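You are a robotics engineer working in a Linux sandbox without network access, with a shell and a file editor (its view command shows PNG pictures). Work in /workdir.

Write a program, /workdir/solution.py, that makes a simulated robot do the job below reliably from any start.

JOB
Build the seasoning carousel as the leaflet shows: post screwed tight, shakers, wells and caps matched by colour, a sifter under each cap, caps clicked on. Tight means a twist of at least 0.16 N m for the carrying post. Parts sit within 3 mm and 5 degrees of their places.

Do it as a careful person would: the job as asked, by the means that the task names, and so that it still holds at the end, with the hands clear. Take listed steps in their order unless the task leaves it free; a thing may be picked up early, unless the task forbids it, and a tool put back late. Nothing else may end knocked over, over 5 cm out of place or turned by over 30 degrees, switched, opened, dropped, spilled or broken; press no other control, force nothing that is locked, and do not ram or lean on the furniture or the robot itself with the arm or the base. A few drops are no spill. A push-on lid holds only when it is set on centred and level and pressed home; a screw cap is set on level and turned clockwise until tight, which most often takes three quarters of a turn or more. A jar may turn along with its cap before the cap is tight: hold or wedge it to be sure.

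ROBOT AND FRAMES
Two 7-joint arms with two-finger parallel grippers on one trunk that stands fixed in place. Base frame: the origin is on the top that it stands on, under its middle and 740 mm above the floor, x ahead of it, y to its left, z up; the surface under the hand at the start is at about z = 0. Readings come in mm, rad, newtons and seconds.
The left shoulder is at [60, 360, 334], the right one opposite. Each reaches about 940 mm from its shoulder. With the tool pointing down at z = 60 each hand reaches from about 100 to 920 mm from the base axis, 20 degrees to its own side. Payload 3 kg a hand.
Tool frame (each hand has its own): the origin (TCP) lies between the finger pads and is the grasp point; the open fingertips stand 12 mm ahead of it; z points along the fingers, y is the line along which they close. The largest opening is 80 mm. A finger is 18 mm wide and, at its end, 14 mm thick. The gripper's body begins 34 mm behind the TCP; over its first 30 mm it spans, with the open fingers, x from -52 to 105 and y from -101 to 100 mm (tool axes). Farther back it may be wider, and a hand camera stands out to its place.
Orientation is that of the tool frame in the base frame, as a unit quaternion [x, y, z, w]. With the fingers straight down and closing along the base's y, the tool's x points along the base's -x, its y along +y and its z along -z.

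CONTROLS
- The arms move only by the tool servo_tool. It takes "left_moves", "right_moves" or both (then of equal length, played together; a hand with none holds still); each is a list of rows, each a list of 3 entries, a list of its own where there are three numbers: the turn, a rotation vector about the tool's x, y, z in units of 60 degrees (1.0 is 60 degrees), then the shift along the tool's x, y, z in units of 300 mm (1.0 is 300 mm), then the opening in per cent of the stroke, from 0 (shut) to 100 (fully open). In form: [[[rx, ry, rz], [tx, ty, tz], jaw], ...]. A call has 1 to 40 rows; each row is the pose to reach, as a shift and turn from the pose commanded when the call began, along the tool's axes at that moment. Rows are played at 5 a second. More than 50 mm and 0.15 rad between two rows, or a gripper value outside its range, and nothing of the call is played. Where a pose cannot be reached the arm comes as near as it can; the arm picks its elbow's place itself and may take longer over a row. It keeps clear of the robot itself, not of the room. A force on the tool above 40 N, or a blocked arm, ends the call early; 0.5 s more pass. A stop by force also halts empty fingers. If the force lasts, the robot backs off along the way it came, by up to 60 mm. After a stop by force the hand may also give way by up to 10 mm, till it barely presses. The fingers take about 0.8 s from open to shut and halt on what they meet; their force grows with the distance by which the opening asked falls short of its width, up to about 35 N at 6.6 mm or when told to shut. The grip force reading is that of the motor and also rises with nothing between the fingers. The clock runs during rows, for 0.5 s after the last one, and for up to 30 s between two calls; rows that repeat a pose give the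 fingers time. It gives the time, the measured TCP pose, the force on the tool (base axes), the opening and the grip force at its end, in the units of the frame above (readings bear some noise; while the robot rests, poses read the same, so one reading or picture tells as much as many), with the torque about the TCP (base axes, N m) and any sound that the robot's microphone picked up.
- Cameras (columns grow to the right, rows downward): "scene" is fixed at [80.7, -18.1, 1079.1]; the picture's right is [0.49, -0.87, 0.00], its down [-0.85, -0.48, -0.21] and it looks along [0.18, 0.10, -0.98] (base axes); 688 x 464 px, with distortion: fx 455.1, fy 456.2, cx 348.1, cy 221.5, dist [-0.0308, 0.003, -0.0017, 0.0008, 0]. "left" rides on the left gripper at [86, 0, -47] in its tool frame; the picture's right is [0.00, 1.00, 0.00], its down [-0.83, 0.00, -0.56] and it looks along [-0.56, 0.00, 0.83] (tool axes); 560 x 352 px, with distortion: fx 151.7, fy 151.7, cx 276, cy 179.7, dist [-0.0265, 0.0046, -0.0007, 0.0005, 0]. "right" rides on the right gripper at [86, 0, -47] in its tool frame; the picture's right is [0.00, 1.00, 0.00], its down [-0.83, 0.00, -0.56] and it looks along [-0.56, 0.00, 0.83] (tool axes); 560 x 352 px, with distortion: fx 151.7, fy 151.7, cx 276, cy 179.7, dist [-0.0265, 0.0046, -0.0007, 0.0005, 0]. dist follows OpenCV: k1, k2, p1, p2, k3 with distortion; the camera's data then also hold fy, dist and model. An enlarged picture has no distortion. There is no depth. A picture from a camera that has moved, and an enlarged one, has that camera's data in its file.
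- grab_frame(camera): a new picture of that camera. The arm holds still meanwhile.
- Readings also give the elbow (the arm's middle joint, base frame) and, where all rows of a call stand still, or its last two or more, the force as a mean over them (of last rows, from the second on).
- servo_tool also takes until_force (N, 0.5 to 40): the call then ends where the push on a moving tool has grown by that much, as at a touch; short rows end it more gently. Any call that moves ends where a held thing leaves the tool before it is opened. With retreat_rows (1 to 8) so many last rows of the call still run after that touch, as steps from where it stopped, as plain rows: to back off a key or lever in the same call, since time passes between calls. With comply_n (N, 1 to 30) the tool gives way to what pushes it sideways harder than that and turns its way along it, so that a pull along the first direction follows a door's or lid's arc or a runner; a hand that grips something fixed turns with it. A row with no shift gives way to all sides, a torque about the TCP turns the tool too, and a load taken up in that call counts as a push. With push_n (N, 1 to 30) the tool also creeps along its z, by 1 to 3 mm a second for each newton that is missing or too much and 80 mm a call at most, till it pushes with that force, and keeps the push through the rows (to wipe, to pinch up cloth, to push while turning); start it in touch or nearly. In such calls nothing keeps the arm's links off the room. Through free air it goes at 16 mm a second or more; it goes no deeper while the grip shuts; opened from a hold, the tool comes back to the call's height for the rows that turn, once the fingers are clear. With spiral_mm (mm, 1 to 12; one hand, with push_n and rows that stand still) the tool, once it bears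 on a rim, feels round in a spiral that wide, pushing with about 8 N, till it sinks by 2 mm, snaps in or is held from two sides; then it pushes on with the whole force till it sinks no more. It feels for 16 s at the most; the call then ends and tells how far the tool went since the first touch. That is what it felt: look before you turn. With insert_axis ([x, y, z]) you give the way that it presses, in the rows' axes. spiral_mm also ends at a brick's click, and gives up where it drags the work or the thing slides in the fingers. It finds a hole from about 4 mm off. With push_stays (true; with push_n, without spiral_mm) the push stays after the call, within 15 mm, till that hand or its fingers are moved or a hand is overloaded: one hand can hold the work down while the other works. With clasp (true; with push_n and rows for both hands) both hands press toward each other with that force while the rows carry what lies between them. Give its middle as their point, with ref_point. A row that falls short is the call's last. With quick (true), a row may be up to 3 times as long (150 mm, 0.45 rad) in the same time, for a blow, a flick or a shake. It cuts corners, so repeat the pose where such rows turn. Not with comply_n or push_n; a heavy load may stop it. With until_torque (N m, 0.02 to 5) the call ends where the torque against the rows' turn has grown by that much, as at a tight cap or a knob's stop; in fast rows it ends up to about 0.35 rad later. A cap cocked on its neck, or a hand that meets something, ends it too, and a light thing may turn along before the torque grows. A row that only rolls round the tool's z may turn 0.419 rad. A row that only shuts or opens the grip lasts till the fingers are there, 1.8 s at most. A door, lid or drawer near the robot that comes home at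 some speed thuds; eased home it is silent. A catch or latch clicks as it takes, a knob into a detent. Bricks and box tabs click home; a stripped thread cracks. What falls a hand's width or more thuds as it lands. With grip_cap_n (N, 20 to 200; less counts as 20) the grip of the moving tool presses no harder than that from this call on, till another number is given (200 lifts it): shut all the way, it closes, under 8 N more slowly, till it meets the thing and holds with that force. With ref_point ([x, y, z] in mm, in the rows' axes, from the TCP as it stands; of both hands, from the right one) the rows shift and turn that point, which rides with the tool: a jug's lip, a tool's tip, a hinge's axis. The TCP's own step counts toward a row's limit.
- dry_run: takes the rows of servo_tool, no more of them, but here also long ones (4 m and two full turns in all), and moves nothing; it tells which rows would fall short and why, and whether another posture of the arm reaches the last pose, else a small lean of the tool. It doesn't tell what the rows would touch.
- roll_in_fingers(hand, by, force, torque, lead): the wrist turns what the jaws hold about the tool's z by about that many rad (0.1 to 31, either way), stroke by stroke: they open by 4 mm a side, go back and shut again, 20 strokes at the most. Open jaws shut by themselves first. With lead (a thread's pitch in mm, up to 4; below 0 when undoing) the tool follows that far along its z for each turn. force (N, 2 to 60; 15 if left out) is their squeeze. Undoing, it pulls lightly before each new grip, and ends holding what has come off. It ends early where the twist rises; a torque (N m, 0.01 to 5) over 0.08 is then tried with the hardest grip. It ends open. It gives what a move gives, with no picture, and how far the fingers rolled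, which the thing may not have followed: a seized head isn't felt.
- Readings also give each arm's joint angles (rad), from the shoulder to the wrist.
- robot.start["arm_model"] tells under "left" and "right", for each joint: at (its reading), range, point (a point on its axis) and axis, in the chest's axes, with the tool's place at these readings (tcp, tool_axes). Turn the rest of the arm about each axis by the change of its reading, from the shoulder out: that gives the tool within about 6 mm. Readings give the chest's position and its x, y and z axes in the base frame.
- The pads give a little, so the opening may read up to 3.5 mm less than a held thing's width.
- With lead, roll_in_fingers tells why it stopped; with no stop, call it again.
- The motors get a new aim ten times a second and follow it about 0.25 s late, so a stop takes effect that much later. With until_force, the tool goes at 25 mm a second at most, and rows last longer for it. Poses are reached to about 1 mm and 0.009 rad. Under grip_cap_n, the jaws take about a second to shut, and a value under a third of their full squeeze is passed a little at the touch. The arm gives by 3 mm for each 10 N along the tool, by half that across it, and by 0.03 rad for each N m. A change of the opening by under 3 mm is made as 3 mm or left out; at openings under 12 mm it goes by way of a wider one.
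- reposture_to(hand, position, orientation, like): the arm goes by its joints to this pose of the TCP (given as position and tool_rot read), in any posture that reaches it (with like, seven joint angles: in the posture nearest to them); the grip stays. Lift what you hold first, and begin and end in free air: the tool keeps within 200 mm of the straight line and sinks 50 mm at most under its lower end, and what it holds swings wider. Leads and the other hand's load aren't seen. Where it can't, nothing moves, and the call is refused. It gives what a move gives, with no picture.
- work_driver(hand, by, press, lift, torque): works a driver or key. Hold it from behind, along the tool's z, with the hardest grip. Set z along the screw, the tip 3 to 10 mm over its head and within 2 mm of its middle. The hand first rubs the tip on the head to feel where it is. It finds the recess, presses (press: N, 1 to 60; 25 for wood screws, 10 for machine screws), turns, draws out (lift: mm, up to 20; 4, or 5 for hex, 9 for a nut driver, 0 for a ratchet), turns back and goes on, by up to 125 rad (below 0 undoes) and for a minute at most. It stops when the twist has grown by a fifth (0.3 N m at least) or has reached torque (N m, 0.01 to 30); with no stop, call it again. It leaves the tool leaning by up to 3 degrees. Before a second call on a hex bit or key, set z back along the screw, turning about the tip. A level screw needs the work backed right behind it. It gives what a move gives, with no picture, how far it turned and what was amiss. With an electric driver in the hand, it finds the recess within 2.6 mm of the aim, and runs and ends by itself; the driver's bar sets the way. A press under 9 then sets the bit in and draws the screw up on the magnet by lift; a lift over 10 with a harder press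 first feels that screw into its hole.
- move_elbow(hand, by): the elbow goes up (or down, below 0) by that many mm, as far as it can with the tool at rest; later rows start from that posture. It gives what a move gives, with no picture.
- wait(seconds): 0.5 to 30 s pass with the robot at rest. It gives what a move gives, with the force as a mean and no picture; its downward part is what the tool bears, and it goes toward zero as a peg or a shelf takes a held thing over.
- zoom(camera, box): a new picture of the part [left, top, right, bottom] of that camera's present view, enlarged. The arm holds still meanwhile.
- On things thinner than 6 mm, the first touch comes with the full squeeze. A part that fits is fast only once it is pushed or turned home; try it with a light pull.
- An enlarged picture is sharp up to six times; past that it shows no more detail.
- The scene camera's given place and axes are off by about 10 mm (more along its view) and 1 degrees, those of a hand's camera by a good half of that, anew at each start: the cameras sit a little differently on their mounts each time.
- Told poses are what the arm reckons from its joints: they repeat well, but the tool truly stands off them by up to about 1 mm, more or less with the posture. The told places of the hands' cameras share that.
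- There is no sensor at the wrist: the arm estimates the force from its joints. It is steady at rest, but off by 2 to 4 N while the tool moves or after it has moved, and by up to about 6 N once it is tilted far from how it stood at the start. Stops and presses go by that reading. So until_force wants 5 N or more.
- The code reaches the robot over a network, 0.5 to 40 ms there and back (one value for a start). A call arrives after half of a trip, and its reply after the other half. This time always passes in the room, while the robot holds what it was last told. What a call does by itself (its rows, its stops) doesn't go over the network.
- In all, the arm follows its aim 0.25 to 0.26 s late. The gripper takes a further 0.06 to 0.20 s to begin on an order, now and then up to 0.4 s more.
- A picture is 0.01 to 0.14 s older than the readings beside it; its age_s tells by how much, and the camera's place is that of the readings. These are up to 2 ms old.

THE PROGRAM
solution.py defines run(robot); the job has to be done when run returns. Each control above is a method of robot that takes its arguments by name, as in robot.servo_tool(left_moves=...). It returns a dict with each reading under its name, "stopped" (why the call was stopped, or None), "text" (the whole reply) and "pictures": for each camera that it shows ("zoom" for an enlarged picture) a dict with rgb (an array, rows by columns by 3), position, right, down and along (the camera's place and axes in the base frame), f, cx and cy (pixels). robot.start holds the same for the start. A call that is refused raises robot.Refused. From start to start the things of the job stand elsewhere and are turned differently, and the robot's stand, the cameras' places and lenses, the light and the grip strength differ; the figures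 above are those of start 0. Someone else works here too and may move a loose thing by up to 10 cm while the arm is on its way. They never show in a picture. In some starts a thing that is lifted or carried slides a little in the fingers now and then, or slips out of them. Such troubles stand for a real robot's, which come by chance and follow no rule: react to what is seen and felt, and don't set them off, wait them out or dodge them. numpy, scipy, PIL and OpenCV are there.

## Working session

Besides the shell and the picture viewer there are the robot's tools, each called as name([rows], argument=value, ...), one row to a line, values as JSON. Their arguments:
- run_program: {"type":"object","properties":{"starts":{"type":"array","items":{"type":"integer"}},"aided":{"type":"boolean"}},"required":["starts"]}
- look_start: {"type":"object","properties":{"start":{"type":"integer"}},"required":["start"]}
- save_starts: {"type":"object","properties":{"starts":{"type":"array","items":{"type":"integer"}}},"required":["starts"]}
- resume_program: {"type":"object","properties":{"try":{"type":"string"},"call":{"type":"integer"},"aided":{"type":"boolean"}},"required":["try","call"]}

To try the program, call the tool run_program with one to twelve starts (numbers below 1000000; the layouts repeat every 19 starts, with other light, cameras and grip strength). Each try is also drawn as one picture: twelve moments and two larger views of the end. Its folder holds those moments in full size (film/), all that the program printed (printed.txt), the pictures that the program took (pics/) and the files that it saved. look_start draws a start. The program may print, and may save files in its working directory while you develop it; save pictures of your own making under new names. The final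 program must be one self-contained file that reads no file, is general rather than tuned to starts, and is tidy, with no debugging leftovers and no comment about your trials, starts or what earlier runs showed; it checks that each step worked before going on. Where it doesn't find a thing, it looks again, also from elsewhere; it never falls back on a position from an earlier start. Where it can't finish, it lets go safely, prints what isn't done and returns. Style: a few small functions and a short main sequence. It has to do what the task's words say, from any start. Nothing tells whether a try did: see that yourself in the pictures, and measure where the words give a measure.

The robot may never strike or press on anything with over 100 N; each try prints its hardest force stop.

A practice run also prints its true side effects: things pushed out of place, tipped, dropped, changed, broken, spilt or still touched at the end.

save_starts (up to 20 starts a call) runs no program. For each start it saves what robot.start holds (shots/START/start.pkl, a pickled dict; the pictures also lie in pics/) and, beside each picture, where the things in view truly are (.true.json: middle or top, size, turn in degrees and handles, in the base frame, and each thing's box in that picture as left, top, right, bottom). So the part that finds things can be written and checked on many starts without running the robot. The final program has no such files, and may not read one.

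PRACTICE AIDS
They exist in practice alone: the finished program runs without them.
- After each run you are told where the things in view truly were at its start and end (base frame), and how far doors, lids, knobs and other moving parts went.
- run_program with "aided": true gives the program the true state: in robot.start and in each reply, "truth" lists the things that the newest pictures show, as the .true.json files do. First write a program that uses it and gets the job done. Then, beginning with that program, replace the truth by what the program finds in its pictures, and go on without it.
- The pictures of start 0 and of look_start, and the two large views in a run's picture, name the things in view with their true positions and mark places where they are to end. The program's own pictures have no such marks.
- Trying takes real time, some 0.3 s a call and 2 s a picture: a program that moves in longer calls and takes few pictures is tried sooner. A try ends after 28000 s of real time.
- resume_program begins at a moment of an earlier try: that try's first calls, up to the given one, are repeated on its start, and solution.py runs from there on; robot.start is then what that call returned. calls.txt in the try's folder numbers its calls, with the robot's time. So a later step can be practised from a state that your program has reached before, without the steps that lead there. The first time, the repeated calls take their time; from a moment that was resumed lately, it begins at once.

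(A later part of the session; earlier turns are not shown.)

```bash
cd /workdir && cat src/a_kin.py src/b_room.py src/c_rig.py
```

```text
import itertools
from collections import namedtuple
from contextlib import contextmanager, suppress
from dataclasses import dataclass, field, replace

import cv2
import numpy as np
from scipy import ndimage
from scipy.optimize import least_squares, linear_sum_assignment
from scipy.spatial.transform import Rotation

# Lengths are in mm; angles are in rad unless they are called degrees.

UP = np.array([0.0, 0.0, 1.0])
HANDS = ("left", "right")
OTHER = {"left": "right", "right": "left"}


class Trouble(Exception):
    """A step that did not work."""


class Lost(Trouble):
    """A part is not where it was thought to be."""


def turn(axis, angle):
    """Rotation matrices about the x, y or z axis (0, 1, 2)."""
    angle = np.asarray(angle, float)
    i, j = (axis + 1) % 3, (axis + 2) % 3
    m = np.zeros(angle.shape + (3, 3))
    m[..., axis, axis] = 1
    m[..., i, i] = m[..., j, j] = np.cos(angle)
    m[..., j, i] = np.sin(angle)
    m[..., i, j] = -np.sin(angle)
    return m


def tool_axes(yaw, lean):
    """Fingers down, camera toward yaw; a positive lean raises the camera (degrees)."""
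    down = np.diag([1.0, -1.0, -1.0])
    return turn(2, np.radians(yaw)) @ turn(1, -np.radians(lean)) @ down


def wrap(angle):
    return (angle + np.pi) % (2 * np.pi) - np.pi


def norm(v):
    return np.linalg.norm(v, axis=-1)


def heading(angle):
    """Level unit vectors at angles from the base's x."""
    return np.stack([np.cos(angle), np.sin(angle), np.zeros_like(angle)], -1)


def grid(*ranges):
    """All combinations of the values, one to a row."""
    return np.stack(np.meshgrid(*ranges, indexing="ij"), -1).reshape(-1, len(ranges)).astype(float)


def around(point, reach, step):
    """A level grid of points round a point."""
    offsets = np.arange(-reach, reach + step / 2, step)
    return point + grid(offsets, offsets, [0])


def in_chunks(function, rows, size):
    """Applies a function to a few rows at a time; its results are joined along their last axis."""
    return np.concatenate([function(rows[k:k + size]) for k in range(0, len(rows), size)], -1)


# ---------------------------------------------------------------- kinematics

QUARTER = np.pi / 2
LINKS = [(0, 334, 0), (0, 0, -QUARTER), (0, 316, QUARTER), (82.5, 0, QUARTER),
         (-82.5, 384, -QUARTER), (0, 0, QUARTER), (88, 0, QUARTER)]
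TOOL_LENGTH, TOOL_TWIST = 207.0, 0.75 * np.pi
JOINT_SIGN = np.array([1, 1, 1, -1, 1, -1, 1])
JOINT_ZERO = np.array([0, 0, 0, 0, 0, np.pi, np.pi / 4])
JOINT_LOW = np.array([-2.862, -1.727, -2.862, 0.105, -2.862, -0.575, -3.647])
JOINT_HIGH = np.array([2.862, 1.727, 2.862, 3.036, 2.862, 3.124, 2.076])
ARM_FOOT = np.array([60.0, -360.0, 0.0])
MIRROR = {"right": np.array([1.0, 1.0, 1.0]), "left": np.array([1.0, -1.0, 1.0])}


def link_frames(hand, q):
    """Origins and axes of the foot, the seven links and the tool, for postures q (n by 7)."""
    angles = q * JOINT_SIGN + JOINT_ZERO
    p = np.tile(ARM_FOOT, (len(q), 1))
    r = np.tile(np.eye(3), (len(q), 1, 1))
    origins, axes = [p], [r]
    for k, (across, along, twist) in enumerate(LINKS):
        r = r @ turn(0, twist)
        p = p + r @ np.array([across, 0, along])
        r = r @ turn(2, angles[:, k])
        origins.append(p)
        axes.append(r)
    origins.append(p + TOOL_LENGTH * r[:, :, 2])
    axes.append(r @ turn(2, TOOL_TWIST) * MIRROR[hand])
    return np.stack(origins, 1) * MIRROR[hand], np.stack(axes, 1) * MIRROR[hand][:, None]


def tool_pose(hand, q):
    origins, axes = link_frames(hand, np.atleast_2d(q))
    shape = np.shape(q)[:-1]
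    return origins[:, -1].reshape(shape + (3,)), axes[:, -1].reshape(shape + (3, 3))


def joint_room(q):
    return np.minimum(q - JOINT_LOW, JOINT_HIGH - q).min(-1)


def postures(hand, points, axes, samples=48):
    """Postures that reach the tool poses, and for each the index of its pose."""
    m = MIRROR[hand]
    index = np.repeat(np.arange(len(points)), samples)
    last = np.tile(np.linspace(JOINT_LOW[6], JOINT_HIGH[6], samples + 2)[1:-1], len(points))
    r7 = (m[:, None] * axes * m)[index] @ turn(2, -TOOL_TWIST)
    r6 = r7 @ turn(2, -last - JOINT_ZERO[6]) @ turn(0, -QUARTER)
    wrist = (points * m)[index] - TOOL_LENGTH * r7[:, :, 2] - LINKS[6][0] * r6[:, :, 0]
    back = ARM_FOOT + LINKS[0][1] * UP - wrist
    upper, fore = complex(-LINKS[3][0], -LINKS[2][1]), complex(*LINKS[4][:2])
    back6 = np.einsum("nij,ni->nj", r6, back)
    found = []
    with np.errstate(invalid="ignore"):
        span = (abs(upper) ** 2 + abs(fore) ** 2 - norm(back) ** 2) / (2 * abs(upper * fore))
        a4 = np.arccos(span) + np.angle(upper) - np.angle(fore)
        back4 = upper * np.exp(-1j * a4) - fore
        rise = np.arcsin(back4.imag / norm(back6[:, :2]))
        for a6 in np.array([rise, np.pi - rise]) - np.arctan2(back6[:, 1], back6[:, 0]):
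            r5 = r6 @ turn(2, -a6) @ turn(0, -QUARTER)
            back5 = np.einsum("nij,ni->nj", r5, back) / back4.real[:, None]
            a5 = np.arctan2(-back5[:, 1], back5[:, 0])
            r3 = r5 @ turn(2, -a5) @ turn(0, QUARTER) @ turn(2, -a4) @ turn(0, -QUARTER)
            for s in (1, -1):
                found.append(np.stack([
                    np.arctan2(s * r3[:, 1, 2], s * r3[:, 0, 2]), s * np.arccos(r3[:, 2, 2]),
                    np.arctan2(s * r3[:, 2, 1], -s * r3[:, 2, 0]), -wrap(a4), a5,
                    wrap(np.pi - a6 - 1) + 1, last], 1))
        q = np.concatenate(found)
        valid = joint_room(q) > 0
    return q[valid], np.tile(index, 4)[valid]


def follow(hand, q, points, axes, steps=4):
    """Postures passed when the tool goes straight to a pose with the least joint motion."""
    p0, r0 = tool_pose(hand, q)
    swing = Rotation.from_matrix(axes @ r0.swapaxes(-1, -2)).as_rotvec()
    passed = []
    for share in np.arange(1, steps + 1) / steps:
        p, r = p0 + share * (points - p0), Rotation.from_rotvec(share * swing).as_matrix() @ r0
        for _ in range(2):
            origins, frames = link_frames(hand, q)
            spin = frames[:, 1:8, :, 2] * JOINT_SIGN[:, None] * MIRROR[hand][1]
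            jacobian = np.concatenate([np.cross(spin, origins[:, 8:] - origins[:, 1:8]) / 300, spin], 2)
            twist = Rotation.from_matrix(r @ frames[:, 8].swapaxes(1, 2)).as_rotvec()
            error = np.concatenate([(p - origins[:, 8]) / 300, twist], 1)
            gram = jacobian.swapaxes(1, 2) @ jacobian + 1e-3 * np.eye(6)
            q = q + (jacobian @ np.linalg.solve(gram, error[..., None]))[..., 0]
        passed.append(q)
    return np.stack(passed, 1)


# ---------------------------------------------------------------- clearance

def row_of(a, b, count, radius):
    return [(*p, radius) for p in np.linspace(a, b, count)]


def both_sides(balls):
    return balls + [(x, -y, z, r) for x, y, z, r in balls]


# The robot as balls (x, y, z, radius) in the frames of its links; 8 is the tool.
ARM_BALLS = {
    0: row_of((0, 0, 10), (0, 0, 120), 4, 66) + both_sides([(-45, 30, 15, 60), (-100, 30, 25, 60)]) + [(-60, 0, 75, 62)],
    1: row_of((0, 0, -170), (0, 0, -120), 2, 57) + [(0, -35, -60, 57)] + row_of((0, -25, 0), (0, -75, 0), 2, 58),
    2: row_of((0, 0, 25), (0, 0, 75), 2, 58) + [(0, -60, 35, 57)] + row_of((0, -120, 0), (0, -170, 0), 2, 57),
    3: [(0, 0, -95, 57), (35, 25, -50, 55)] + row_of((82, 25, 0), (82, 62, 0), 2, 55),
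    4: row_of((0, 0, 25), (0, 0, 62), 2, 55) + [(-45, 50, 25, 55), (-82, 95, 0, 57)],
    5: [(0, 0, -225, 56), (0, 35, -180, 48)] + row_of((0, 70, -135), (0, 88, -50), 3, 36) + [(0, 35, 0, 50), (0, 82, 0, 50)],
    6: [(0, 0, 5, 50), (45, 5, 0, 46)] + row_of((88, -15, 0), (88, 38, 0), 2, 47),
    8: [(0, 0, -135, 47)] + both_sides([(0, 62, -130, 28)] + row_of((0, 12, -88), (0, 78, -88), 4, 27)
                                      + row_of((0, 11, -60), (0, 80, -60), 4, 24)
                                      + row_of((11, 7, -44), (11, 92, -44), 6, 9)
                                      + row_of((-11, 7, -44), (-11, 92, -44), 6, 9) + [(-46, 10, -51.5, 8)])
    + [(-40, 0, -70, 20), (90, 0, -69, 23), (55, 0, -86, 14)],
}
BALL_LINK = np.array([k for k, balls in ARM_BALLS.items() for _ in balls])
BALLS = np.array([b for balls in ARM_BALLS.values() for b in balls], float)
MAST = np.array([(-5, 0, 25, -50, 1200), (0, 0, 72, -50, 140)], float)
ROBOT_FEET = [(np.zeros(3), 60)] + [(ARM_FOOT * MIRROR[hand], 66) for hand in HANDS]
LEAFLET_SLOPE, LEAFLET_HEIGHT, LEAFLET_WIDTH = np.radians(62), 285.0, 430.0


def finger_balls(gap):
    half = gap / 2
    return np.array(both_sides([(3, half + 7, 5, 7), (-3, half + 7, 5, 7), (0, half + 8, -6, 9), (0, half + 17, -26, 12)]))


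def place_balls(hand, q, extra):
    """Centres, radii and link numbers of the arm's balls and of extra ones that ride with the tool."""
    balls = np.concatenate([BALLS, extra])
    link = np.concatenate([BALL_LINK, np.full(len(extra), 9)])
    origins, axes = link_frames(hand, q)
    centres = np.concatenate([origins[:, min(k, 8), None] + balls[link == k, :3] @ axes[:, min(k, 8)].swapaxes(1, 2)
                              for k in np.unique(link)], 1)
    return centres.astype(np.float32), balls[:, 3].astype(np.float32), link


def ball_gap(a, radii_a, b, radii_b):
    square = (a * a).sum(-1)[..., :, None] + (b * b).sum(-1)[..., None, :] - 2 * a @ b.swapaxes(-1, -2)
    return (np.sqrt(np.maximum(square, 0)) - radii_a[:, None] - radii_b).min((-1, -2))


def cylinder_gap(centres, radii, cylinders):
    """Least gap to upright cylinders (x, y, radius, bottom, top)."""
    x, y, radius, bottom, top = np.array(cylinders, np.float32).reshape(-1, 5).T[..., None, None]
    side = np.sqrt((centres[..., 0] - x) ** 2 + (centres[..., 1] - y) ** 2) - radius
    end = np.maximum(bottom - centres[..., 2], centres[..., 2] - top)
    return (np.sqrt(np.maximum(side, 0) ** 2 + np.maximum(end, 0) ** 2) - radii).min((0, 2), initial=1000)


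def self_gap(centres, radii, link):
    def between(a, b):
        return ball_gap(centres[:, a], radii[a], centres[:, b], radii[b])
    return np.minimum.reduce([
        between(link <= 2, (link == 5) | (link == 6)) - 2, between((link >= 1) & (link <= 4), link >= 8) - 11,
        between(link == 0, link >= 8) + 8, between(link == 5, (link >= 8) & (radii < 40)) + 25])


def column_gap(points, axes):
    """The controller keeps a rough hull of the gripper well away from the feet of the arms."""
    hull = np.array(both_sides([(0, 47, 0, 20), (0, 86, -53, 25)]) + [(89, 0, -64, 23), (-5, 0, -47, 52)])
    columns = [(ARM_FOOT[0], side * ARM_FOOT[1], 87, 0, 200) for side in (1, -1)]
    return cylinder_gap(points[:, None] + hull[:, :3] @ axes.swapaxes(1, 2), hull[:, 3], columns)


@dataclass
class Room:
    """What stands round the robot. What is not seen yet is taken to be near and high."""
    right: float = -430.0
    left: float = 430.0
    front: float = 760.0
    leaflet: tuple = (420.0, 0.0, 0.0, 1400.0)  # x, y and yaw of its lower edge, and its width
    clutter: float = 110.0
    parts: list = field(default_factory=list)
    surveyed: bool = False
    shaken: bool = False  # a part has fallen, so not all need stand upright

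    def fixed_gap(self, centres, radii):
        """Gap to the walls, the curtain, the cabinet beside the table, the camera mast and the leaflet."""
        x, y, z = np.moveaxis(centres, -1, 0)
        wall = y - (self.right - 85)
        curtain = np.hypot(np.maximum(y - (self.right - 40), 0), np.maximum(230 - x, 0))
        cabinet = np.hypot(np.maximum(self.left - y, 0), np.maximum(z - 60, 0))
        *middle, yaw, width = self.leaflet
        behind, beside, _ = np.moveaxis((centres - [*middle, 0]) @ turn(2, yaw), -1, 0)
        face = np.maximum(z * np.cos(LEAFLET_SLOPE) - behind * np.sin(LEAFLET_SLOPE), z - LEAFLET_HEIGHT)
        leaflet = np.hypot(np.maximum(face, 0), np.maximum(np.abs(beside) - width / 2, 0))
        gap = np.minimum.reduce([wall - 20, curtain - 20, cabinet, self.front - x, leaflet - 10, 1000 - z])
        return np.minimum((gap - radii).min(1), cylinder_gap(centres, radii, MAST) - 10)

    def part_gap(self, centres, radii, skip=()):
        solids = [solid for part in self.parts if part not in skip for solid in part.solids()]
        return cylinder_gap(centres, radii, solids)

    def missing(self, kind):
        return kind.count - sum(part.kind is kind for part in self.parts)

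    def mounted(self):
        return [part for part in self.parts if part.mounted]

    def loose(self):
        return [part for part in self.parts if not part.mounted]

    @contextmanager
    def supposing(self, parts):
        """For planning: the room as it would be with these parts."""
        real, self.parts = self.parts, parts
        try:
            yield
        finally:
            self.parts = real

    def find(self, kind, colour="", mounted=False):
        """The parts of a kind, and of a colour if they have one."""
        return [part for part in self.parts
                if part.kind is kind and part.mounted == mounted and part.colour in ("", colour or part.colour)]


# ---------------------------------------------------------------- the robot

FULL_GAP = 80.0
PARKED = np.array([0.1, -1.0, 0.0, 2.2, 0.0, 1.9, 0.0])
NO_LOAD = np.zeros((0, 4))
Lens = namedtuple("Lens", "at axes focal centre size")


class Rig:
    """The robot with its last readings, its loads and its picture of the room."""

    def __init__(self, robot):
        self.robot, self.read, self.room = robot, dict(robot.start), Room()
        self.jaw = {hand: FULL_GAP for hand in HANDS}
        self.hold = {hand: None for hand in HANDS}
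        self.mount = {hand: np.zeros(6) for hand in HANDS}
        self.lens = {hand: self.lens_of(hand, robot.start["pictures"][hand]) for hand in HANDS}
        self.snaps = 0
        self.shunned = {hand: [] for hand in HANDS}
        self.random = np.random.default_rng(0)

    def call(self, control, **arguments):
        try:
            reply = getattr(self.robot, control)(**arguments)
        except self.robot.Refused as refusal:
            raise Trouble(f"{control} was refused: {refusal}") from None
        self.read.update(reply)
        self.snaps += any(line.startswith("heard") and "snap" in line for line in reply["text"].splitlines())
        return reply

    def lens_of(self, hand, picture):
        axes = np.array([picture[name] for name in ("right", "down", "along")]) @ self.axes(hand)
        return Lens((picture["position"] - self.point(hand)) @ self.axes(hand), axes, picture["f"],
                    np.array([picture["cx"], picture["cy"]]), picture["rgb"].shape[1::-1])

    def joints(self, hand):
        return np.array(self.read[hand + "_joint angles"])

    def width(self, hand):
        return self.read[hand + "_width"]

    def point(self, hand):
        return np.array(self.read[hand + "_position"])

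    def axes(self, hand):
        return Rotation.from_quat(self.read[hand + "_tool_rot"]).as_matrix()

    def yaw(self, hand):
        across = self.axes(hand)[:, 1]
        return np.degrees(np.arctan2(across[0], -across[1]))

    def load(self, hand):
        return self.hold[hand].balls() if self.hold[hand] else NO_LOAD

    def rows(self, hand, point, axes=None, step=25.0, rest=0):
        """Rows for a straight move of the tool."""
        now = self.axes(hand)
        shift = now.T @ (point - self.point(hand))
        swing = np.zeros(3) if axes is None else Rotation.from_matrix(now.T @ axes).as_rotvec()
        count = int(np.clip(np.ceil(max(norm(shift) / step, norm(swing) / 0.1)), 1, 40 - rest))
        shares = [*np.arange(1, count + 1) / count, *[1.0] * rest]
        opening = 100 * self.jaw[hand] / FULL_GAP
        return [[(s * swing * 3 / np.pi).tolist(), (s * shift / 300).tolist(), opening] for s in shares]

    def glide(self, hand, point, axes=None, step=25.0, rest=0, **options):
        return self.call("servo_tool", **{hand + "_moves": self.rows(hand, point, axes, step, rest)}, **options)

    def set_jaw(self, hand, gap, **options):
        self.jaw[hand] = gap
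        return self.glide(hand, self.point(hand), rest=2, **options)

    def gaps(self, hand, q, gap=None, load=None, skip=(), keep=22.0, other=None):
        """For postures q: the room left round the arm, and the gap to the parts and the table.

        keep is how far the arm is to stay from itself; other is the other arm's posture.
        """
        def measure(some):
            centres, radii, link = place_balls(hand, some, extra)
            moving, body = link >= 3, np.arange(len(link)) < len(BALLS)
            arm = np.minimum.reduce([
                np.minimum(self_gap(centres, radii, link), column_gap(*tool_pose(hand, some))) - keep,
                400 * (joint_room(some) - 0.03),
                ball_gap(centres[:, moving], radii[moving], others[0], other_radii) - 20,
                self.room.fixed_gap(centres[:, moving], radii[moving])])
            table = (centres[:, moving & body, 2] - radii[moving & body]).min(1) - self.room.clutter
            return arm, np.minimum(table, self.room.part_gap(centres[:, link >= 5], radii[link >= 5], skip))

        gap = self.width(hand) if gap is None else gap
        extra = np.concatenate([finger_balls(gap), self.load(hand) if load is None else load])
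        other = self.joints(OTHER[hand]) if other is None else other
        others, other_radii, _ = place_balls(OTHER[hand], other[None], finger_balls(FULL_GAP))
        return in_chunks(measure, q, 100)


# ---------------------------------------------------------------- travel

MOST_TILT = 20.0


def joint_distance(a, b):
    return norm((a - b) * [1, 1, 0.8, 0.8, 0.5, 0.5, 0.3])


def joint_line(a, b, step):
    return np.linspace(a, b, int(np.abs(b - a).max() / step) + 2)


def way_test(rig, hand, ends, tilt, load, other):
    """A test of postures on the way; it asks no more room than the two ends have."""
    def lowest(q):
        centres, radii, link = place_balls(hand, q, np.concatenate([finger_balls(FULL_GAP), load]))
        return (centres[:, link == 9, 2] - radii[link == 9]).min(1)

    arm, parts = rig.gaps(hand, ends, load=load, other=other)
    need = min(arm.min() - 3, 2), min(parts.min() - 3, 18), min(lowest(ends).min() - 3, max(80, 30 + rig.room.clutter))
    upright, last = tool_pose(hand, ends)[1][:, 2]
    tilt = min(tilt + np.degrees(np.arccos(min(upright @ last, 1))), 180)

    def passes(q):
        arm, parts = rig.gaps(hand, q, load=load, other=other)
        level = tool_pose(hand, q)[1][:, 2] @ upright >= np.cos(np.radians(tilt))
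        return (arm > need[0]) & (parts > need[1]) & (lowest(q) > need[2]) & level
    return passes


def via_postures(rig, hand, ends, count=160):
    """Postures above and between the two ends, with the tool leaning as at either."""
    points, axes = tool_pose(hand, ends)
    share = rig.random.uniform(-0.2, 1.2, (count, 1)).clip(0, 1)
    points = points[0] + share * (points[1] - points[0]) + rig.random.normal([40, 0, 90], [70, 70, 70], (count, 3))
    axes = turn(2, rig.random.normal(0, 1.2, count)) @ axes[(share[:, 0] > 0.5).astype(int)]
    q = postures(hand, points, axes, 24)[0]
    mixed = ends[0] + rig.random.uniform(0, 1, (count, 7)) * (ends[1] - ends[0]) + rig.random.normal(0, 0.25, (count, 7))
    return np.concatenate([q, mixed])


def plan_way(rig, hand, start, goal, load, other=None):
    """Corner postures of a clear way by the joints, or None. A load is kept upright."""
    ends = np.array([start, goal])
    passes = way_test(rig, hand, ends, MOST_TILT if len(load) else 180.0, load, other)

    def clear(a, b):
        line = joint_line(a, b, 0.04)
        return passes(line[3::6]).all() and passes(line).all() if len(line) > 4 else passes(line).all()

    if clear(start, goal):
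        return [start, goal]
    vias = via_postures(rig, hand, ends)
    vias = vias[np.argsort(joint_distance(start, vias) + joint_distance(vias, goal))]
    vias = np.concatenate([vias[:300], rig.random.permutation(vias[300:])[:300]])
    trees = [[start]], [[goal]]
    for via in vias[passes(vias)][:120]:
        joined = []
        for tree in trees:
            nearest = sorted(tree, key=lambda way: joint_distance(way[-1], via) + 0.5 * len(way))
            way = next((way for way in nearest[:2] if clear(way[-1], via)), None)
            if way:
                tree.append(way + [via])
                joined.append(way)
        if len(joined) == 2:
            return joined[0] + [via] + joined[1][::-1]
    return None


def drive(rig, hand, way):
    """Plays a planned way in short joint moves; tells whether the robot took them all."""
    for a, b in zip(way, way[1:]):
        for q in joint_line(a, b, 0.9)[1:]:
            point, axes = tool_pose(hand, q)
            try:
                reply = rig.call("reposture_to", hand=hand, position=point.tolist(), like=q.tolist(),
                                 orientation=Rotation.from_matrix(axes).as_quat().tolist())
            except Trouble:
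                return False
            if reply["stopped"]:
                raise Trouble(f"the {hand} arm stopped on its way: {reply['stopped']}")
    return True


def travel(rig, hand, goals):
    """Goes to the first of the postures that a clear way leads to."""
    for goal in goals:
        way = plan_way(rig, hand, rig.joints(hand), goal, rig.load(hand))
        if way and drive(rig, hand, way):
            return goal
    raise Trouble(f"no clear way for the {hand} arm")


def park(rig, hand):
    if np.abs(rig.joints(hand) - PARKED).max() > 0.25:
        travel(rig, hand, [PARKED] * 4)


def go_to_any(rig, hand, points, axes, spare=2.0):
    """Takes the empty hand to whichever of the poses is roomy and near."""
    park(rig, OTHER[hand])
    q = postures(hand, points, axes)[0]
    q = q[np.argsort(joint_distance(rig.joints(hand), q))[:1500]]
    if len(q):
        arm, parts = rig.gaps(hand, q)
        cost = joint_distance(rig.joints(hand), q) - 0.04 * np.minimum(arm, 30) + 3 * (arm < spare)
        q = q[[k for k in np.argsort(cost) if arm[k] > 2 and parts[k] > 20]]
    travel(rig, hand, q[:40:8])
```

```bash
cd /workdir && cat src/d_sight.py src/e_parts.py
```

```text
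# ---------------------------------------------------------------- pictures

# Round things are told by their outlines. A rim is (radius, height, first, last): it shows where
# the line of sight rises between these angles (degrees) from its outward direction.
# A wall is (radius, bottom, top): its two flanks show.
Outline = namedtuple("Outline", "rims walls")
NEAR, FAR, ROUND = (0, 88), (92, 180), (0, 180)


class View:
    """A picture with the place of its camera, put right by the error of the camera's mount."""

    def __init__(self, picture, mount):
        self.picture = picture
        self.tones = np.log(picture["rgb"].astype(np.float32) + 12)
        self.cover()
        self.place(mount)

    def place(self, mount):
        told = np.array([self.picture[name] for name in ("right", "down", "along")])
        self.eye = np.array(self.picture["position"]) + mount[:3] @ told
        self.axes = Rotation.from_rotvec(mount[3:]).as_matrix() @ told

    def cover(self, things=(), spared=()):
        """From now on no edges are seen where the things (clouds of points) are, save where the spared ones are."""
        self.slopes, self.bare = {}, np.ones(self.tones.shape[:2] + (1,), np.uint8)
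        for value, clouds in enumerate((things, spared)):
            for points in clouds:
                if ((points - self.eye) @ self.axes[2]).min() > 30:
                    cv2.fillConvexPoly(self.bare, cv2.convexHull(self.pixels(points).round().astype(np.int32)), value)

    def pixels(self, points):
        local = (points - self.eye) @ self.axes.T
        depth = np.maximum(local[..., 2:], 1.0)
        return local[..., :2] / depth * self.picture["f"] + [self.picture["cx"], self.picture["cy"]]

    def scale(self, point):
        """Pixels to the mm at a point."""
        return self.picture["f"] / ((point - self.eye) @ self.axes[2])

    def blur(self, points, slack):
        """The blur that lets edges lie off by a slack (mm) at the points."""
        return np.clip(round(2 * slack * self.scale(points.reshape(-1, 3).mean(0))) / 2, 1, 12)

    def shows(self, points, margin=0.0):
        """Which points lie in the picture by a margin (mm), and above the fingers."""
        local = (points - self.eye) @ self.axes.T
        pixels, edge = self.pixels(points), margin * self.scale(points)[..., None]
        inside = (pixels > edge) & (pixels < self.tones.shape[1::-1] - edge)
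        return inside.all(-1) & (local[..., 1] + margin < 0.42 * local[..., 2])

    def sample(self, image, pixels):
        """Values of an image at pixels; not a number outside it."""
        rows = pixels.reshape(-1, pixels.shape[-2], 2).astype(np.float32)
        values = cv2.remap(image, rows, None, cv2.INTER_LINEAR, borderValue=[np.nan] * 4)
        return values.reshape(pixels.shape[:-1] + image.shape[2:])

    def contrast(self, pixels, normals, blur):
        """The size of a step in colour across and along an edge."""
        if blur not in self.slopes:
            smooth = cv2.GaussianBlur(self.tones, (0, 0), blur)
            x, y = (cv2.Sobel(smooth, -1, *d) * (np.hypot(blur, 1) * 2.5 / 8) for d in ((1, 0), (0, 1)))
            x, y = (2.5 * g - 1.9 * g.mean(2, keepdims=True) for g in (x, y))
            self.slopes[blur] = np.dstack([(x * x).sum(2), (x * y).sum(2), (y * y).sum(2)]) * self.bare
        xx, xy, yy = np.moveaxis(self.sample(self.slopes[blur], pixels), -1, 0)
        across = xx * normals[..., 0] ** 2 + 2 * xy * normals[..., 0] * normals[..., 1] + yy * normals[..., 1] ** 2
        return across, xx + yy - across


def outline_points(outline, base, axis, eye, spacing):
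    """Points and directions of an outline for bases (n by 3) and axes, and which of them the eye can see."""
    base, axis = base[:, None], np.broadcast_to(axis, base.shape)[:, None]
    rise = ((eye - base) * axis).sum(-1)
    toward = eye - base - rise[..., None] * axis
    away = np.maximum(norm(toward), 1e-6)
    toward = toward / away[..., None]
    beside = np.cross(axis, toward)
    points, directions, shown = [], [], []
    for radius, height, first, last in outline.rims:
        angle = np.linspace(0, 2 * np.pi, int(np.clip(2 * np.pi * radius / spacing, 16, 120)), endpoint=False)[:, None]
        points.append(base + height * axis + radius * (np.cos(angle) * toward + np.sin(angle) * beside))
        directions.append(np.cos(angle) * beside - np.sin(angle) * toward)
        sight = np.degrees(np.arctan2(rise - height, away * np.cos(angle.T) - radius))
        shown.append((sight >= first) & (sight <= last))
    for radius, bottom, top in outline.walls:
        count = int((top - bottom) / spacing / 1.5) + 1
        height = np.tile(np.linspace(bottom, top, count + 2)[1:-1], 2)[:, None]
        share = np.minimum(radius / away, 1)[..., None]
        side = np.repeat([-1, 1], count)[:, None] * np.sqrt(1 - share ** 2)
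        points.append(base + height * axis + radius * (share * toward + side * beside))
        directions.append(np.broadcast_to(axis, points[-1].shape))
        shown.append(np.broadcast_to(share[:, 0] < 0.7, points[-1].shape[:2]))
    return np.concatenate(points, 1), np.concatenate(directions, 1), np.concatenate(shown, 1)


def edge_lines(view, points, directions):
    """Pixels and normals in the picture of edges through points."""
    pixels = view.pixels(points)
    along = view.pixels(points + 0.1 * directions) - pixels
    return pixels, along[..., ::-1] * [1, -1] / (norm(along)[..., None] + 1e-9)


def edge_match(view, points, directions, blur):
    """From -1 to 1, how well the picture has such edges."""
    across, along = view.contrast(*edge_lines(view, points, directions), blur)
    return np.nan_to_num((across - 2 * along) / (across + 2 * along + 0.06 ** 2))


def outline_score(view, outline, bases, slack=1.0):
    """For each base, how well the picture has the outline of a thing that stands there."""
    def score(some):
        points, directions, shown = outline_points(outline, some, UP, view.eye, 3.0 + slack)
        return (edge_match(view, points, directions, blur) * shown).sum(1) / np.maximum(shown.sum(1), 1)

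    blur = view.blur(bases, slack)
    return in_chunks(score, bases, 300)


def outline_pixels(view, outline, base, axis=UP):
    points, directions, shown = outline_points(outline, base[None], axis, view.eye, 2.0)
    return *edge_lines(view, points[0], directions[0]), shown[0]


def edge_pixels(view, pixels, normals, reach):
    """For each outline pixel the edge near it, and how much to trust that edge."""
    offsets = np.linspace(-reach, reach, 41)
    across, along = view.contrast(pixels[:, None] + offsets[:, None] * normals[:, None], normals[:, None], 1.2)
    strength = np.sqrt(np.nan_to_num(across - along).clip(0))
    peak = (strength == ndimage.maximum_filter1d(strength, 5, axis=1)) & (np.abs(offsets) < reach)
    merit = peak * strength / (strength + 0.25) * np.exp(-(offsets / reach) ** 2)
    best = merit.argmax(1)
    found = strength[np.arange(len(best)), best] * (merit.max(1) > 0)
    weight = (strength - 0.7 * found[:, None]).clip(0) * (np.abs(offsets - offsets[best, None]) < 2) + 1e-9
    shift = (weight * offsets).sum(1) / weight.sum(1)
    return pixels + shift[:, None] * normals, found ** 2 / (found ** 2 + 0.08 ** 2)


def fit_outlines(scene, start, spread, reaches=(2.0, 1.0, 0.7)):
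    """Moves parameters till the outlines of scene(parameters) lie on edges; spread is how well each is known.

    scene gives a list of (view, outline, base, axis). Returns the parameters and the share that lies on edges.
    """
    def traced(values):
        return [outline_pixels(*thing) for thing in scene(values)]

    def misses(values):
        return np.concatenate([((pixels - edge) * normals).sum(1) / scale
                               for (pixels, _, _), (edge, _, normals, scale) in zip(traced(values), targets)])

    values, spread = np.array(start, float), np.asarray(spread, float)
    for reach in reaches:
        targets = []
        for (view, _, base, _), (pixels, normals, shown) in zip(scene(values), traced(values)):
            edge, trust = edge_pixels(view, pixels, normals, max(reach * view.scale(base), 2.0))
            targets.append((edge, np.where(shown, trust, np.nan), normals, view.scale(base)))
        trust = np.concatenate([target[1] for target in targets])
        miss = misses(values)
        slope = np.stack([(misses(values + 0.01 * step) - miss) / 0.01 for step in np.diag(spread)], 1)
        change = np.zeros(len(values))
        for _ in range(8):
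            weight = np.nan_to_num(trust) / (1 + ((miss + slope @ change) / (0.35 * reach)) ** 2) ** 2
            change = -np.linalg.solve(slope.T * weight @ slope + 0.5 * np.eye(len(values)),
                                      slope.T * weight @ miss + 0.5 * (values - start) / spread)
        values = values + change * spread
    return values, np.nanmean(trust * (np.abs(miss + slope @ change) < 0.5 * reach))


def photograph(rig, hand, points):
    """An enlarged picture that takes in the points, placed in the frame of the tool's readings."""
    lens = rig.lens[hand]
    local = ((points - rig.point(hand)) @ rig.axes(hand) - lens.at) @ lens.axes.T
    pixels = np.clip(local[:, :2] / np.maximum(local[:, 2:], 1) * lens.focal + lens.centre, 0, lens.size)
    box = [*np.floor(pixels.min(0)), *np.ceil(pixels.max(0))]
    rig.call("wait", seconds=0.5)
    picture = rig.call("zoom", camera=hand, box=[int(side) for side in box])["pictures"]["zoom"]
    return View(dict(picture, position=rig.point(hand) + rig.axes(hand) @ lens.at), rig.mount[hand])


def drum(base, radius, height):
    """Points on the rims of an upright drum."""
    ring = base + radius * heading(np.arange(12) * np.pi / 6)
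    return np.concatenate([ring, ring + height * UP])


# ---------------------------------------------------------------- the parts

@dataclass(eq=False)
class Kind:
    name: str
    count: int
    solids: list              # (radius, bottom, top)
    outline: Outline
    least_score: float = 0.5  # of its outline, seen from afar
    paint: tuple = None       # (radius, height) of a ring that has its colour
    width: float = None       # where the fingers take it
    tips: float = None        # the fingertips' height on it
    most_lean: float = 90.0   # of the fingers on it (degrees)
    lift: float = None        # how far it goes straight up and down
    under: "Kind" = None      # what it is mounted on
    rise: float = None        # its base over the base of that
    drop: float = 0.0         # how far over its seat it is let go
    settles: float = 0.0      # the tilt from which it falls back upright (degrees)
    details: tuple = ()       # rims that show only from near

    def __post_init__(self):
        self.radius, _, self.height = np.max(self.solids, 0)
        self.close_outline = Outline(self.outline.rims + list(self.details), self.outline.walls)


FOOT = Kind("foot", 1, [(70, 0, 16), (8, 0, 68)], Outline(
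    [(70, 0, *NEAR), (70, 12, 0, 135), (67, 16, *ROUND), (8, 54.5, 0, 135), (3.6, 67.5, *FAR)], [(8, 18, 54)]))
BEARING = Kind("bearing", 1, [(26, 0, 9)], Outline(
    [(26, 9, *ROUND), (8.7, 8, *ROUND), (26, 3, 0, 70), (26, 6, 0, 70)], []),
    width=52, tips=1.5, lift=62, under=FOOT, rise=16, drop=7, settles=50)
TURNTABLE = Kind("turntable", 1, [(98, 0, 20), (17, 0, 30)], Outline(
    [(98, 8, *FAR), (98, 0, *NEAR), (17, 30, *ROUND), (8.5, 30, *ROUND)], []), 0.35,
    width=34, tips=11, most_lean=15, lift=53, under=FOOT, rise=25, settles=10)
WELL = Kind("well", 5, [(27.5, 0, 20)], Outline(
    [(27.5, 8, *NEAR), (27.5, 19.6, *FAR), (24, 19.3, *NEAR), (24, 8, 100, 180)], []), paint=(26, 20))
POST = Kind("post", 1, [(12, 0, 82), (16, 82, 108)], Outline(
    [(13, 108, *ROUND), (16, 104.8, 0, 130), (15.9, 87.7, *NEAR), (12, 14, 0, 80), (12, 0, 0, 70)],
    [(16, 89, 104), (7, 18, 66), (12, 1, 13)]), 0.28,
    width=32, tips=86, most_lean=0, lift=30, under=TURNTABLE, rise=31)
SHAKER = Kind("shaker", 5, [(23, 0, 56), (20.5, 56, 68)], Outline(
    [(23.2, 17.7, 0, 82), (23.2, 45.8, 0, 82), (21.5, 51.9, *FAR), (17, 55.9, *ROUND), (23, 55.9, *ROUND)],
    [(23.2, 18, 45)]), 0.36, paint=(23.2, 31),
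    width=46, tips=35, lift=41, under=WELL, rise=8, settles=10,
    details=((17, 68, *NEAR), (20.5, 68, *FAR), (20.5, 56, *NEAR), (21.5, 3, 0, 82), (23, 0, 0, 82)))
SIFTER = Kind("sifter", 5, [(20.5, 0, 15)], Outline([(20.5, 14.3, *FAR), (20.5, 8, *NEAR)], []),
              width=41, tips=8, lift=20, under=SHAKER, rise=60, settles=76,
              details=((19.6, 15, *NEAR), (20.5, 14.3, 0, 70), (1.75, 15, *ROUND), (16.5, 0.9, 0, 45)))
CAP = Kind("cap", 5, [(25, 0, 23)], Outline([(24.6, 22.3, *FAR), (24.6, 0, *NEAR)], [(24.7, 1, 22)]), paint=(16, 23),
           width=50, tips=7, lift=31, under=SIFTER, rise=-5, settles=36)
CAROUSEL = Kind("carousel", 1, [(98, 0, 45), (92, 45, 111), (16, 111, 164)], Outline([], []))
LOOSE_KINDS = (BEARING, TURNTABLE, POST, SHAKER, SIFTER, CAP)
WELL_CIRCLE = 67.0

# Colours as (log red/green, log yellow/blue).
COLOURS = {"blue": (-0.2, -0.5), "yellow": (0.15, 0.95), "red": (0.8, 0.45), "black": (0.02, 0.05), "green": (-0.33, 0.22)}


@dataclass(eq=False)
class Part:
    """base is the middle of its underside; what is mounted over a well has that well's colour."""
    kind: Kind
    base: np.ndarray
    colour: str = ""
    mounted: bool = False

    def __str__(self):
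        return f"{self.colour} {self.kind.name}".strip()

    def middle(self):
        return self.base + self.kind.height / 2 * UP

    def solids(self):
        x, y, z = self.base
        return [(x, y, radius, z + bottom, z + top) for radius, bottom, top in self.kind.solids]


@dataclass
class Hold:
    """A part in the fingers: its base in the tool's frame, the tool's lean, and the part's tilt at that lean."""
    part: Part
    base: np.ndarray
    lean: float
    tilt: float = 0.0
    marks: tuple = None  # points and directions of the part's edges, from its base

    def axis(self):
        return tool_axes(0, self.lean + self.tilt)[2]

    def balls(self):
        rings = []
        for radius, bottom, top in self.part.kind.solids:
            ring = (radius - 9) * heading(np.linspace(0, 2 * np.pi, int(radius / 2.5) + 1)[1:])
            heights = np.linspace(bottom + 4, top - 4, int((top - bottom) / 24) + 1) if top > 24 else [top / 2]
            rings += [ring + height * UP for height in heights]
        centres = np.concatenate(rings) @ tool_axes(0, self.lean + self.tilt) + self.base
        return np.c_[centres, np.full(len(centres), 10.0)]


def paint_of(views, kind, base):
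    """The colour of a part's paint ring, as far as the views show it."""
    radius, height = kind.paint
    outward = heading(np.arange(24) * np.pi / 12)
    points, tones = base + radius * outward + height * UP, []
    for view in views:
        facing = ((view.eye - points) * outward).sum(1) > 0.15 * norm(view.eye - points)
        shown = view.shows(points) & (facing | (kind is not SHAKER))
        tones.append(view.sample(view.tones, view.pixels(points)[None])[0, shown])
    tones = np.concatenate(tones)
    red, green, blue = np.median(tones[np.isfinite(tones[:, 0])], 0) if np.isfinite(tones).any() else np.zeros(3)
    return np.array([red - green, (red + green) / 2 - blue])


def deal_colours(paints, names=tuple(COLOURS)):
    """Gives each paint another of the colours, so that they fit best."""
    misfit = norm(np.reshape(paints, (-1, 1, 2)) - np.reshape([COLOURS[name] for name in names], (-1, 2))) ** 2
    return [names[k] for k in linear_sum_assignment(misfit)[1]]
```

```bash
cd /workdir && cat src/f_survey.py src/g_close.py
```

```text
# ---------------------------------------------------------------- looking round

def joint_score(views, outline, bases, slack):
    """An outline's score over those of the views that show each base."""
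    total, count = np.zeros(len(bases)), np.full(len(bases), 0.3)
    for view in views:
        shown = view.shows(bases + max(rim[1] for rim in outline.rims) * UP, 20) & view.shows(bases, 20)
        if shown.any():
            total[shown] += outline_score(view, outline, bases[shown], slack=slack)
            count[shown] += 1
    return total / count


def likely_places(views, outline, room, count):
    """The best (score, base) of an outline on the table."""
    xs, ys = np.arange(50, 640, 5), np.arange(room.right, room.left, 5)
    bases = grid(xs, ys, [0])
    score = joint_score(views, outline, bases, 2.5)
    peaks = np.flatnonzero(score == ndimage.maximum_filter(score.reshape(len(xs), -1), 5).ravel())
    places = []
    for peak in peaks[np.argsort(-score[peaks])][:count]:
        near = around(bases[peak], 4, 1)
        fine = joint_score(views, outline, near, 1.0)
        places.append((fine.max(), near[fine.argmax()]))
    return sorted(places, key=lambda place: -place[0])


def line_scores(views, starts, ends):
    """How well straight edges between pairs of points are seen."""
    def score(lines):
        points = lines[:, :1] + np.linspace(0, 1, 30)[:, None] * lines[:, 1:]
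        total, count = 0.0, 5.0
        for view in views:
            shown = view.shows(points)
            total += (edge_match(view, points, lines[:, 1:] / 100, view.blur((starts + ends) / 2, 3.0)) * shown).sum(1)
            count += shown.sum(1)
        return total / count
    return in_chunks(score, np.stack([starts, ends - starts], 1), 3000)


def table_edge(view, side):
    """The y of the first long straight edge to a side (1 or -1) of the arms, or of the last table in view."""
    y, slant = grid(side * np.arange(380, 900, 4), np.arange(-8, 9, 4)).T
    starts, ends = np.c_[np.full(len(y), 170), y - slant, 0 * y], np.c_[np.full(len(y), 480), y + slant, 0 * y]
    score = line_scores([view], starts, ends)
    found = (score > 0.6) | ~view.shows((starts + ends) / 2, 10) | (np.abs(y) == np.abs(y).max())
    return y[found.argmax()]


def find_leaflet(views, room, margin):
    """Finds the leaflet that leans at the back of the table by its lower edge and its sides."""
    def edges(poses):
        middle, half = poses * [1, 1, 0], LEAFLET_WIDTH / 2 * heading(poses[:, 2] + QUARTER)
        return middle - half, middle + half

    poses = grid(np.arange(400, 640, 5), np.arange(room.right + 200, room.left - 200, 45), np.arange(-0.7, 0.7, 0.02))
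    poses = poses[np.argsort(-line_scores(views, *edges(poses)))[:40]]
    poses = (poses + np.arange(-90, 91, 3)[:, None, None] * heading(poses[:, 2] + QUARTER)).reshape(-1, 3)
    rise = 70 * (np.cos(LEAFLET_SLOPE) * heading(poses[:, 2]) + np.sin(LEAFLET_SLOPE) * UP)
    score = 2 * line_scores(views, *edges(poses)) + sum(line_scores(views, end, end + rise) for end in edges(poses))
    if score.max() / 4 > 0.35:
        room.leaflet = (*poses[score.argmax()], LEAFLET_WIDTH + 2 * margin)


def look_from(rig, hand, point, distance, leans, yaws=np.arange(0, 360, 15)):
    """Takes the empty hand to where its camera has a point before it."""
    lens = rig.lens[hand]
    axes = np.array([tool_axes(yaw, lean) for yaw in yaws for lean in leans])
    sight = np.array([0, -0.2, 0.98]) @ lens.axes
    go_to_any(rig, hand, point - axes @ (lens.at + distance * sight), axes)


def overview(rig, y, x, reach=100):
    """A picture of the table's whole depth, from high above."""
    hand = "left" if y > 0 else "right"
    look_from(rig, hand, np.array([x, y, 0]), 430, [22], [180, 172, 188])
    return photograph(rig, hand, np.array([(x - 280, y - reach, 0), (x + 300, y + reach, 0)]))


def find_foot(view, near, reach):
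    """The foot's place as one picture shows it, its height taken from its size."""
    bases = around(near, reach, 2)
    base = bases[outline_score(view, FOOT.outline, bases, slack=2).argmax()]
    sight = (view.eye - base) / norm(view.eye - base)
    bases = np.concatenate([around(base + nearer * sight, 3, 1) for nearer in np.arange(-24, 25, 2)])
    base = bases[outline_score(view, FOOT.outline, bases, slack=0.6).argmax()]
    return fit_outlines(lambda place: [(view, FOOT.outline, place, UP)], base, [5, 5, 8], (1.5, 1.0, 0.7))


def fit_mount(views, bases, high):
    """The error of a camera's mount and the foot's place that make the views agree, and how well they do.

    The arm errs a little differently in the high views than in the low ones.
    """
    def scene(values):
        for view in views:
            view.place(values[:6])
        return [(view, FOOT.outline, np.append(values[6:8] + up * values[8:], 0), UP) for view, up in zip(views, high)]

    def misses(values):
        gaps = [view.eye + seen @ view.axes - base for (view, _, base, _), seen in zip(scene(values), sights)]
        return np.concatenate([*gaps, (values - start) / spread / 4])

    start, spread = np.r_[np.zeros(6), bases[0][:2], 0, 0], np.array([6, 6, 8, 0.01, 0.01, 0.01, 20, 20, 0.7, 0.7])
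    sights = [view.axes @ (base - view.eye) for view, base in zip(views, bases)]
    rough = least_squares(misses, start, x_scale=spread, loss="soft_l1").x
    values, share = fit_outlines(scene, rough, spread, (1.5, 1.0, 0.7, 0.7))
    return values[:6], np.append(values[6:8], 0), share


def calibrate(rig, hand, foot):
    """Finds the error of a camera's mount: the wrist rolls the camera round the foot at two heights."""
    views, bases, high = [], [], []
    axes = tool_axes(np.arange(0, 360, 30), 0)
    for up, offset in enumerate([(0, 0, 150), (50, 0, 290)]):
        go_to_any(rig, hand, np.tile(foot.base + offset, (len(axes), 1)), axes, spare=20)
        for roll in np.linspace(JOINT_LOW[6] + 0.5, JOINT_HIGH[6] - 0.5, 4)[::-1 if up else 1]:
            try:
                travel(rig, hand, [np.append(rig.joints(hand)[:6], roll)])
            except Trouble:
                continue
            view = photograph(rig, hand, drum(foot.base, 100, 30))
            base, share = find_foot(view, foot.base, 36)
            if share > 0.3:
                views, bases, high = views + [view], bases + [base], high + [up]
    if len(views) < 6:
        raise Trouble(f"the {hand} camera has too few views of the foot")
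    rig.mount[hand], foot.base, share = fit_mount(views, bases, high)
    if share < 0.35:
        raise Trouble(f"the {hand} camera's views of the foot do not agree")


def foot_place(views, room):
    score, base = likely_places(views, FOOT.outline, room, 3)[0]
    if score < 0.4:
        raise Trouble("the foot was not found")
    return base


def follow_foot(views, room):
    """While the foot shows, it is seen whether someone has moved it."""
    if not room.find(TURNTABLE, mounted=True):
        shift = foot_place(views, room) - room.find(FOOT, mounted=True)[0].base
        for part in room.mounted() if norm(shift) > 10 else []:
            part.base = part.base + shift


def follow_turntable(views, room):
    """Sees by the outlines and the colours over the wells how far a falling part has turned the turntable."""
    def turned(part, angle):
        return centre + turn(2, angle) @ (part.base - centre)

    def misfit(angle):
        painted = [[part for part in stack if part.kind.paint][-1] for stack in stacks]
        return sum(norm(paint_of(views, part.kind, turned(part, angle)) - COLOURS[part.colour]) for part in painted)

    centre, angles = room.find(FOOT, mounted=True)[0].base, np.radians(np.arange(360))
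    stacks = [[part for part in room.mounted() if part.colour == colour] for colour in COLOURS]
    score = sum(joint_score(views, stack[-1].kind.outline, turned(stack[-1], angles), 1.2) for stack in stacks)
    angle = min(angles[score.reshape(5, 72).max(0).argmax()::72], key=misfit)
    for part in itertools.chain(*stacks):
        part.base = turned(part, angle)


def find_edges(rig, views):
    for view, hand in zip(views, HANDS):
        view.place(rig.mount[hand])
    rig.room.left, rig.room.right = table_edge(views[0], 1), table_edge(views[1], -1)


def find_room(rig):
    """Finds the table's edges, the leaflet and the foot; gives the views, one from each hand."""
    views = [overview(rig, y, 330, 900) for y in np.array([150, -150]) + rig.random.uniform(-30, 30)]
    find_edges(rig, views)
    find_leaflet(views, rig.room, 80)
    rig.room.parts = [Part(FOOT, foot_place(views, rig.room), mounted=True)]
    return views


def pick_out(views, room, wanted):
    """Loose parts that the views show, up to so many of each kind; the surest are taken first."""
    places = [(score + (kind is TURNTABLE), kind, base) for kind, count in wanted.items() if count
              for score, base in likely_places(views, kind.outline, room, count + 14) if score > kind.least_score]
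    found = []
    for _, kind, base in sorted(places, key=lambda place: -place[0]):
        taken = [(part.base, part.kind.radius) for part in room.mounted() + found] + ROBOT_FEET
        if (sum(part.kind is kind for part in found) < wanted[kind]
                and all(norm((base - other)[:2]) > radius + min(kind.radius - 8, 40) for other, radius in taken)):
            found.append(Part(kind, base))
    for kind in (SHAKER, CAP):
        coloured = [part for part in found if part.kind is kind]
        names = [name for name in COLOURS if not room.find(kind, name, mounted=True)]
        for part, name in zip(coloured, deal_colours([paint_of(views, kind, part.base) for part in coloured], names)):
            part.colour = name
    return found


def survey(rig):
    """Looks over the table for all parts that are not mounted yet, again from elsewhere while any is missing."""
    room, views = rig.room, []
    room.clutter = Room.clutter
    wanted = {kind: kind.count - sum(part.kind is kind for part in room.mounted()) for kind in LOOSE_KINDS}
    for x, count in (330, 4), (420, 5), (250, 3):
        for y in np.linspace(room.left - 220, room.right + 220, count) + rig.random.uniform(-25, 25):
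            try:
                views.append(overview(rig, y, x))
            except Trouble:
                continue
        with suppress(Trouble):
            follow_foot(views, room)
        found = pick_out(views, room, wanted)
        if len(found) == sum(wanted.values()):
            break
    find_leaflet(views, room, 15)
    room.parts, room.clutter, room.surveyed = room.mounted() + found, 0.0, True
    return views


# ---------------------------------------------------------------- looking closely

SLIDE_DOUBT = np.array([0.03, 0.04, 0.01, 0.01])
SLIDE_PROOF = 0.12


def locate(view, part, reach=12.0, rise=0.5):
    """Puts a part's base where the picture shows it, near where it was thought to be."""
    outline = part.kind.close_outline
    bases = around(part.base, reach, 1.5)
    bases = around(bases[outline_score(view, outline, bases, slack=1.2).argmax()], 2, 0.5)
    base = bases[outline_score(view, outline, bases, slack=0.4).argmax()]
    base, share = fit_outlines(lambda place: [(view, outline, place, UP)], base, [3, 3, rise], (1.2, 0.8, 0.6))
    if share < 0.5 * part.kind.least_score:
        raise Lost(f"the {part} is not where it was")
    part.base = np.append(base[:2], part.base[2])
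    return base


def look_at(rig, hand, part):
    view = photograph(rig, hand, drum(part.base, part.kind.radius + 20, part.kind.height))
    return locate(view, part)


def mark_edges(view, hold, point, axes):
    """The hold with those edges of its part that the picture shows, just where it shows them."""
    base, upright = point + axes @ hold.base, tool_axes(0, hold.lean) @ axes.T
    points, directions, shown = outline_points(hold.part.kind.close_outline, base[None], upright[2], view.eye, 2.5)
    points, directions = points[shown], directions[shown]
    pixels, normals = edge_lines(view, points, directions)
    edges, _ = edge_pixels(view, pixels, normals, 1.6 * view.scale(point))
    points = points + (edges - pixels) / view.scale(points)[:, None] @ view.axes[:2]
    clear = edge_match(view, points, directions, view.blur(point, 0.5)) > 0.5
    if clear.mean() < 0.25:
        raise Lost(f"the {hold.part} is not seen between the fingers")
    return replace(hold, marks=((points[clear] - base) @ upright.T, directions[clear] @ upright.T))


def fit_hold(view, hold, point, axes):
    """How a part lies now in the fingers of a tool at a pose, and how well its marked edges fit there."""
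    def slid(slides):
        upright = tool_axes(0, hold.lean + slides[:, 3])
        return hold.base + (pivot + slides[:, :3]) @ tool_axes(0, hold.lean) - pivot @ upright, upright

    def best(slides, slack):
        bases, upright = slid(slides)
        points, directions = (mark @ upright @ axes.T for mark in hold.marks)
        match = edge_match(view, point + bases[:, None] @ axes.T + points, directions, view.blur(point, slack)).mean(1)
        k = (match - norm(slides * SLIDE_DOUBT)).argmax()
        return slides[k], match[k]

    pivot = (hold.part.kind.tips + 8) * UP
    fine = grid(np.arange(-1.5, 1.6, 0.5), [-0.5, 0, 0.5], np.arange(-1.5, 1.6, 0.5), np.arange(-3, 3.1))
    rough, _ = best(grid(np.arange(-6, 6.1, 1.5), [0], np.arange(-15, 9.1, 1.5), np.arange(-15, 15.1, 3)), 1.0)
    slide, match = best(rough + fine, 0.5)
    staying = best(fine / 2, 0.5)[1]
    if match < staying + SLIDE_PROOF:
        return hold, staying
    return replace(hold, base=slid(slide[None])[0][0], lean=hold.lean + slide[3]), match


def hold_picture(rig, hand):
    """A picture of the held part, with its hold and the tool's pose."""
    hold, point, axes = rig.hold[hand], rig.point(hand), rig.axes(hand)
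    corners = (hold.balls()[:, None, :3] + 20 * np.r_[np.eye(3), -np.eye(3)]).reshape(-1, 3)
    return photograph(rig, hand, point + corners @ axes.T), hold, point, axes


def look_at_hold(rig, hand):
    """Measures whether the part has slid in the fingers since it was taken."""
    hold, match = fit_hold(*hold_picture(rig, hand))
    if match < 0.2:
        raise Trouble(f"the {hold.part} lies askew in the fingers")
    rig.hold[hand] = hold


def well_places(views, table):
    """The bases of a turntable's five wells, and how well the views show them."""
    rings = table.base + WELL_CIRCLE * heading(np.radians(np.arange(360)))
    score = joint_score(views, WELL.outline, rings, 1.0).reshape(5, 72).mean(0)
    return rings[score.argmax()::72], score.max()


def find_wells(rig):
    """Finds the wells of the mounted turntable and their colours."""
    table = rig.room.find(TURNTABLE, mounted=True)[0]
    hand = "left" if table.base[1] < 0 else "right"
    look_from(rig, hand, table.base, 300, [22, 10, 34])
    view = photograph(rig, hand, drum(table.base, TURNTABLE.radius + 20, TURNTABLE.height))
    locate(view, table)
    bases, score = well_places([view], table)
    if score < 0.3:
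        raise Trouble("the wells were not found")
    colours = deal_colours([paint_of([view], WELL, base) for base in bases])
    rig.room.parts += [Part(WELL, base, colour, True) for base, colour in zip(bases, colours)]


def carry_along(room, moved, was):
    """A mounted part was seen to have moved: the turntable has turned, or the foot has slid."""
    centre = room.find(FOOT, mounted=True)[0].base
    spin = np.eye(3)
    if moved.colour:
        spin = turn(2, np.angle(complex(*(moved.base - centre)[:2]) / complex(*(was - centre)[:2])))
    shift = moved.base - centre - spin @ (was - centre)
    for part in room.mounted():
        if part is not moved:
            part.base = centre + shift + spin @ (part.base - centre)


def look_at_seat(rig, hand, under):
    """Measures the place of the mounted part that the next one goes on."""
    was = under.base
    look_at(rig, hand, under)
    carry_along(rig.room, under, was)
```

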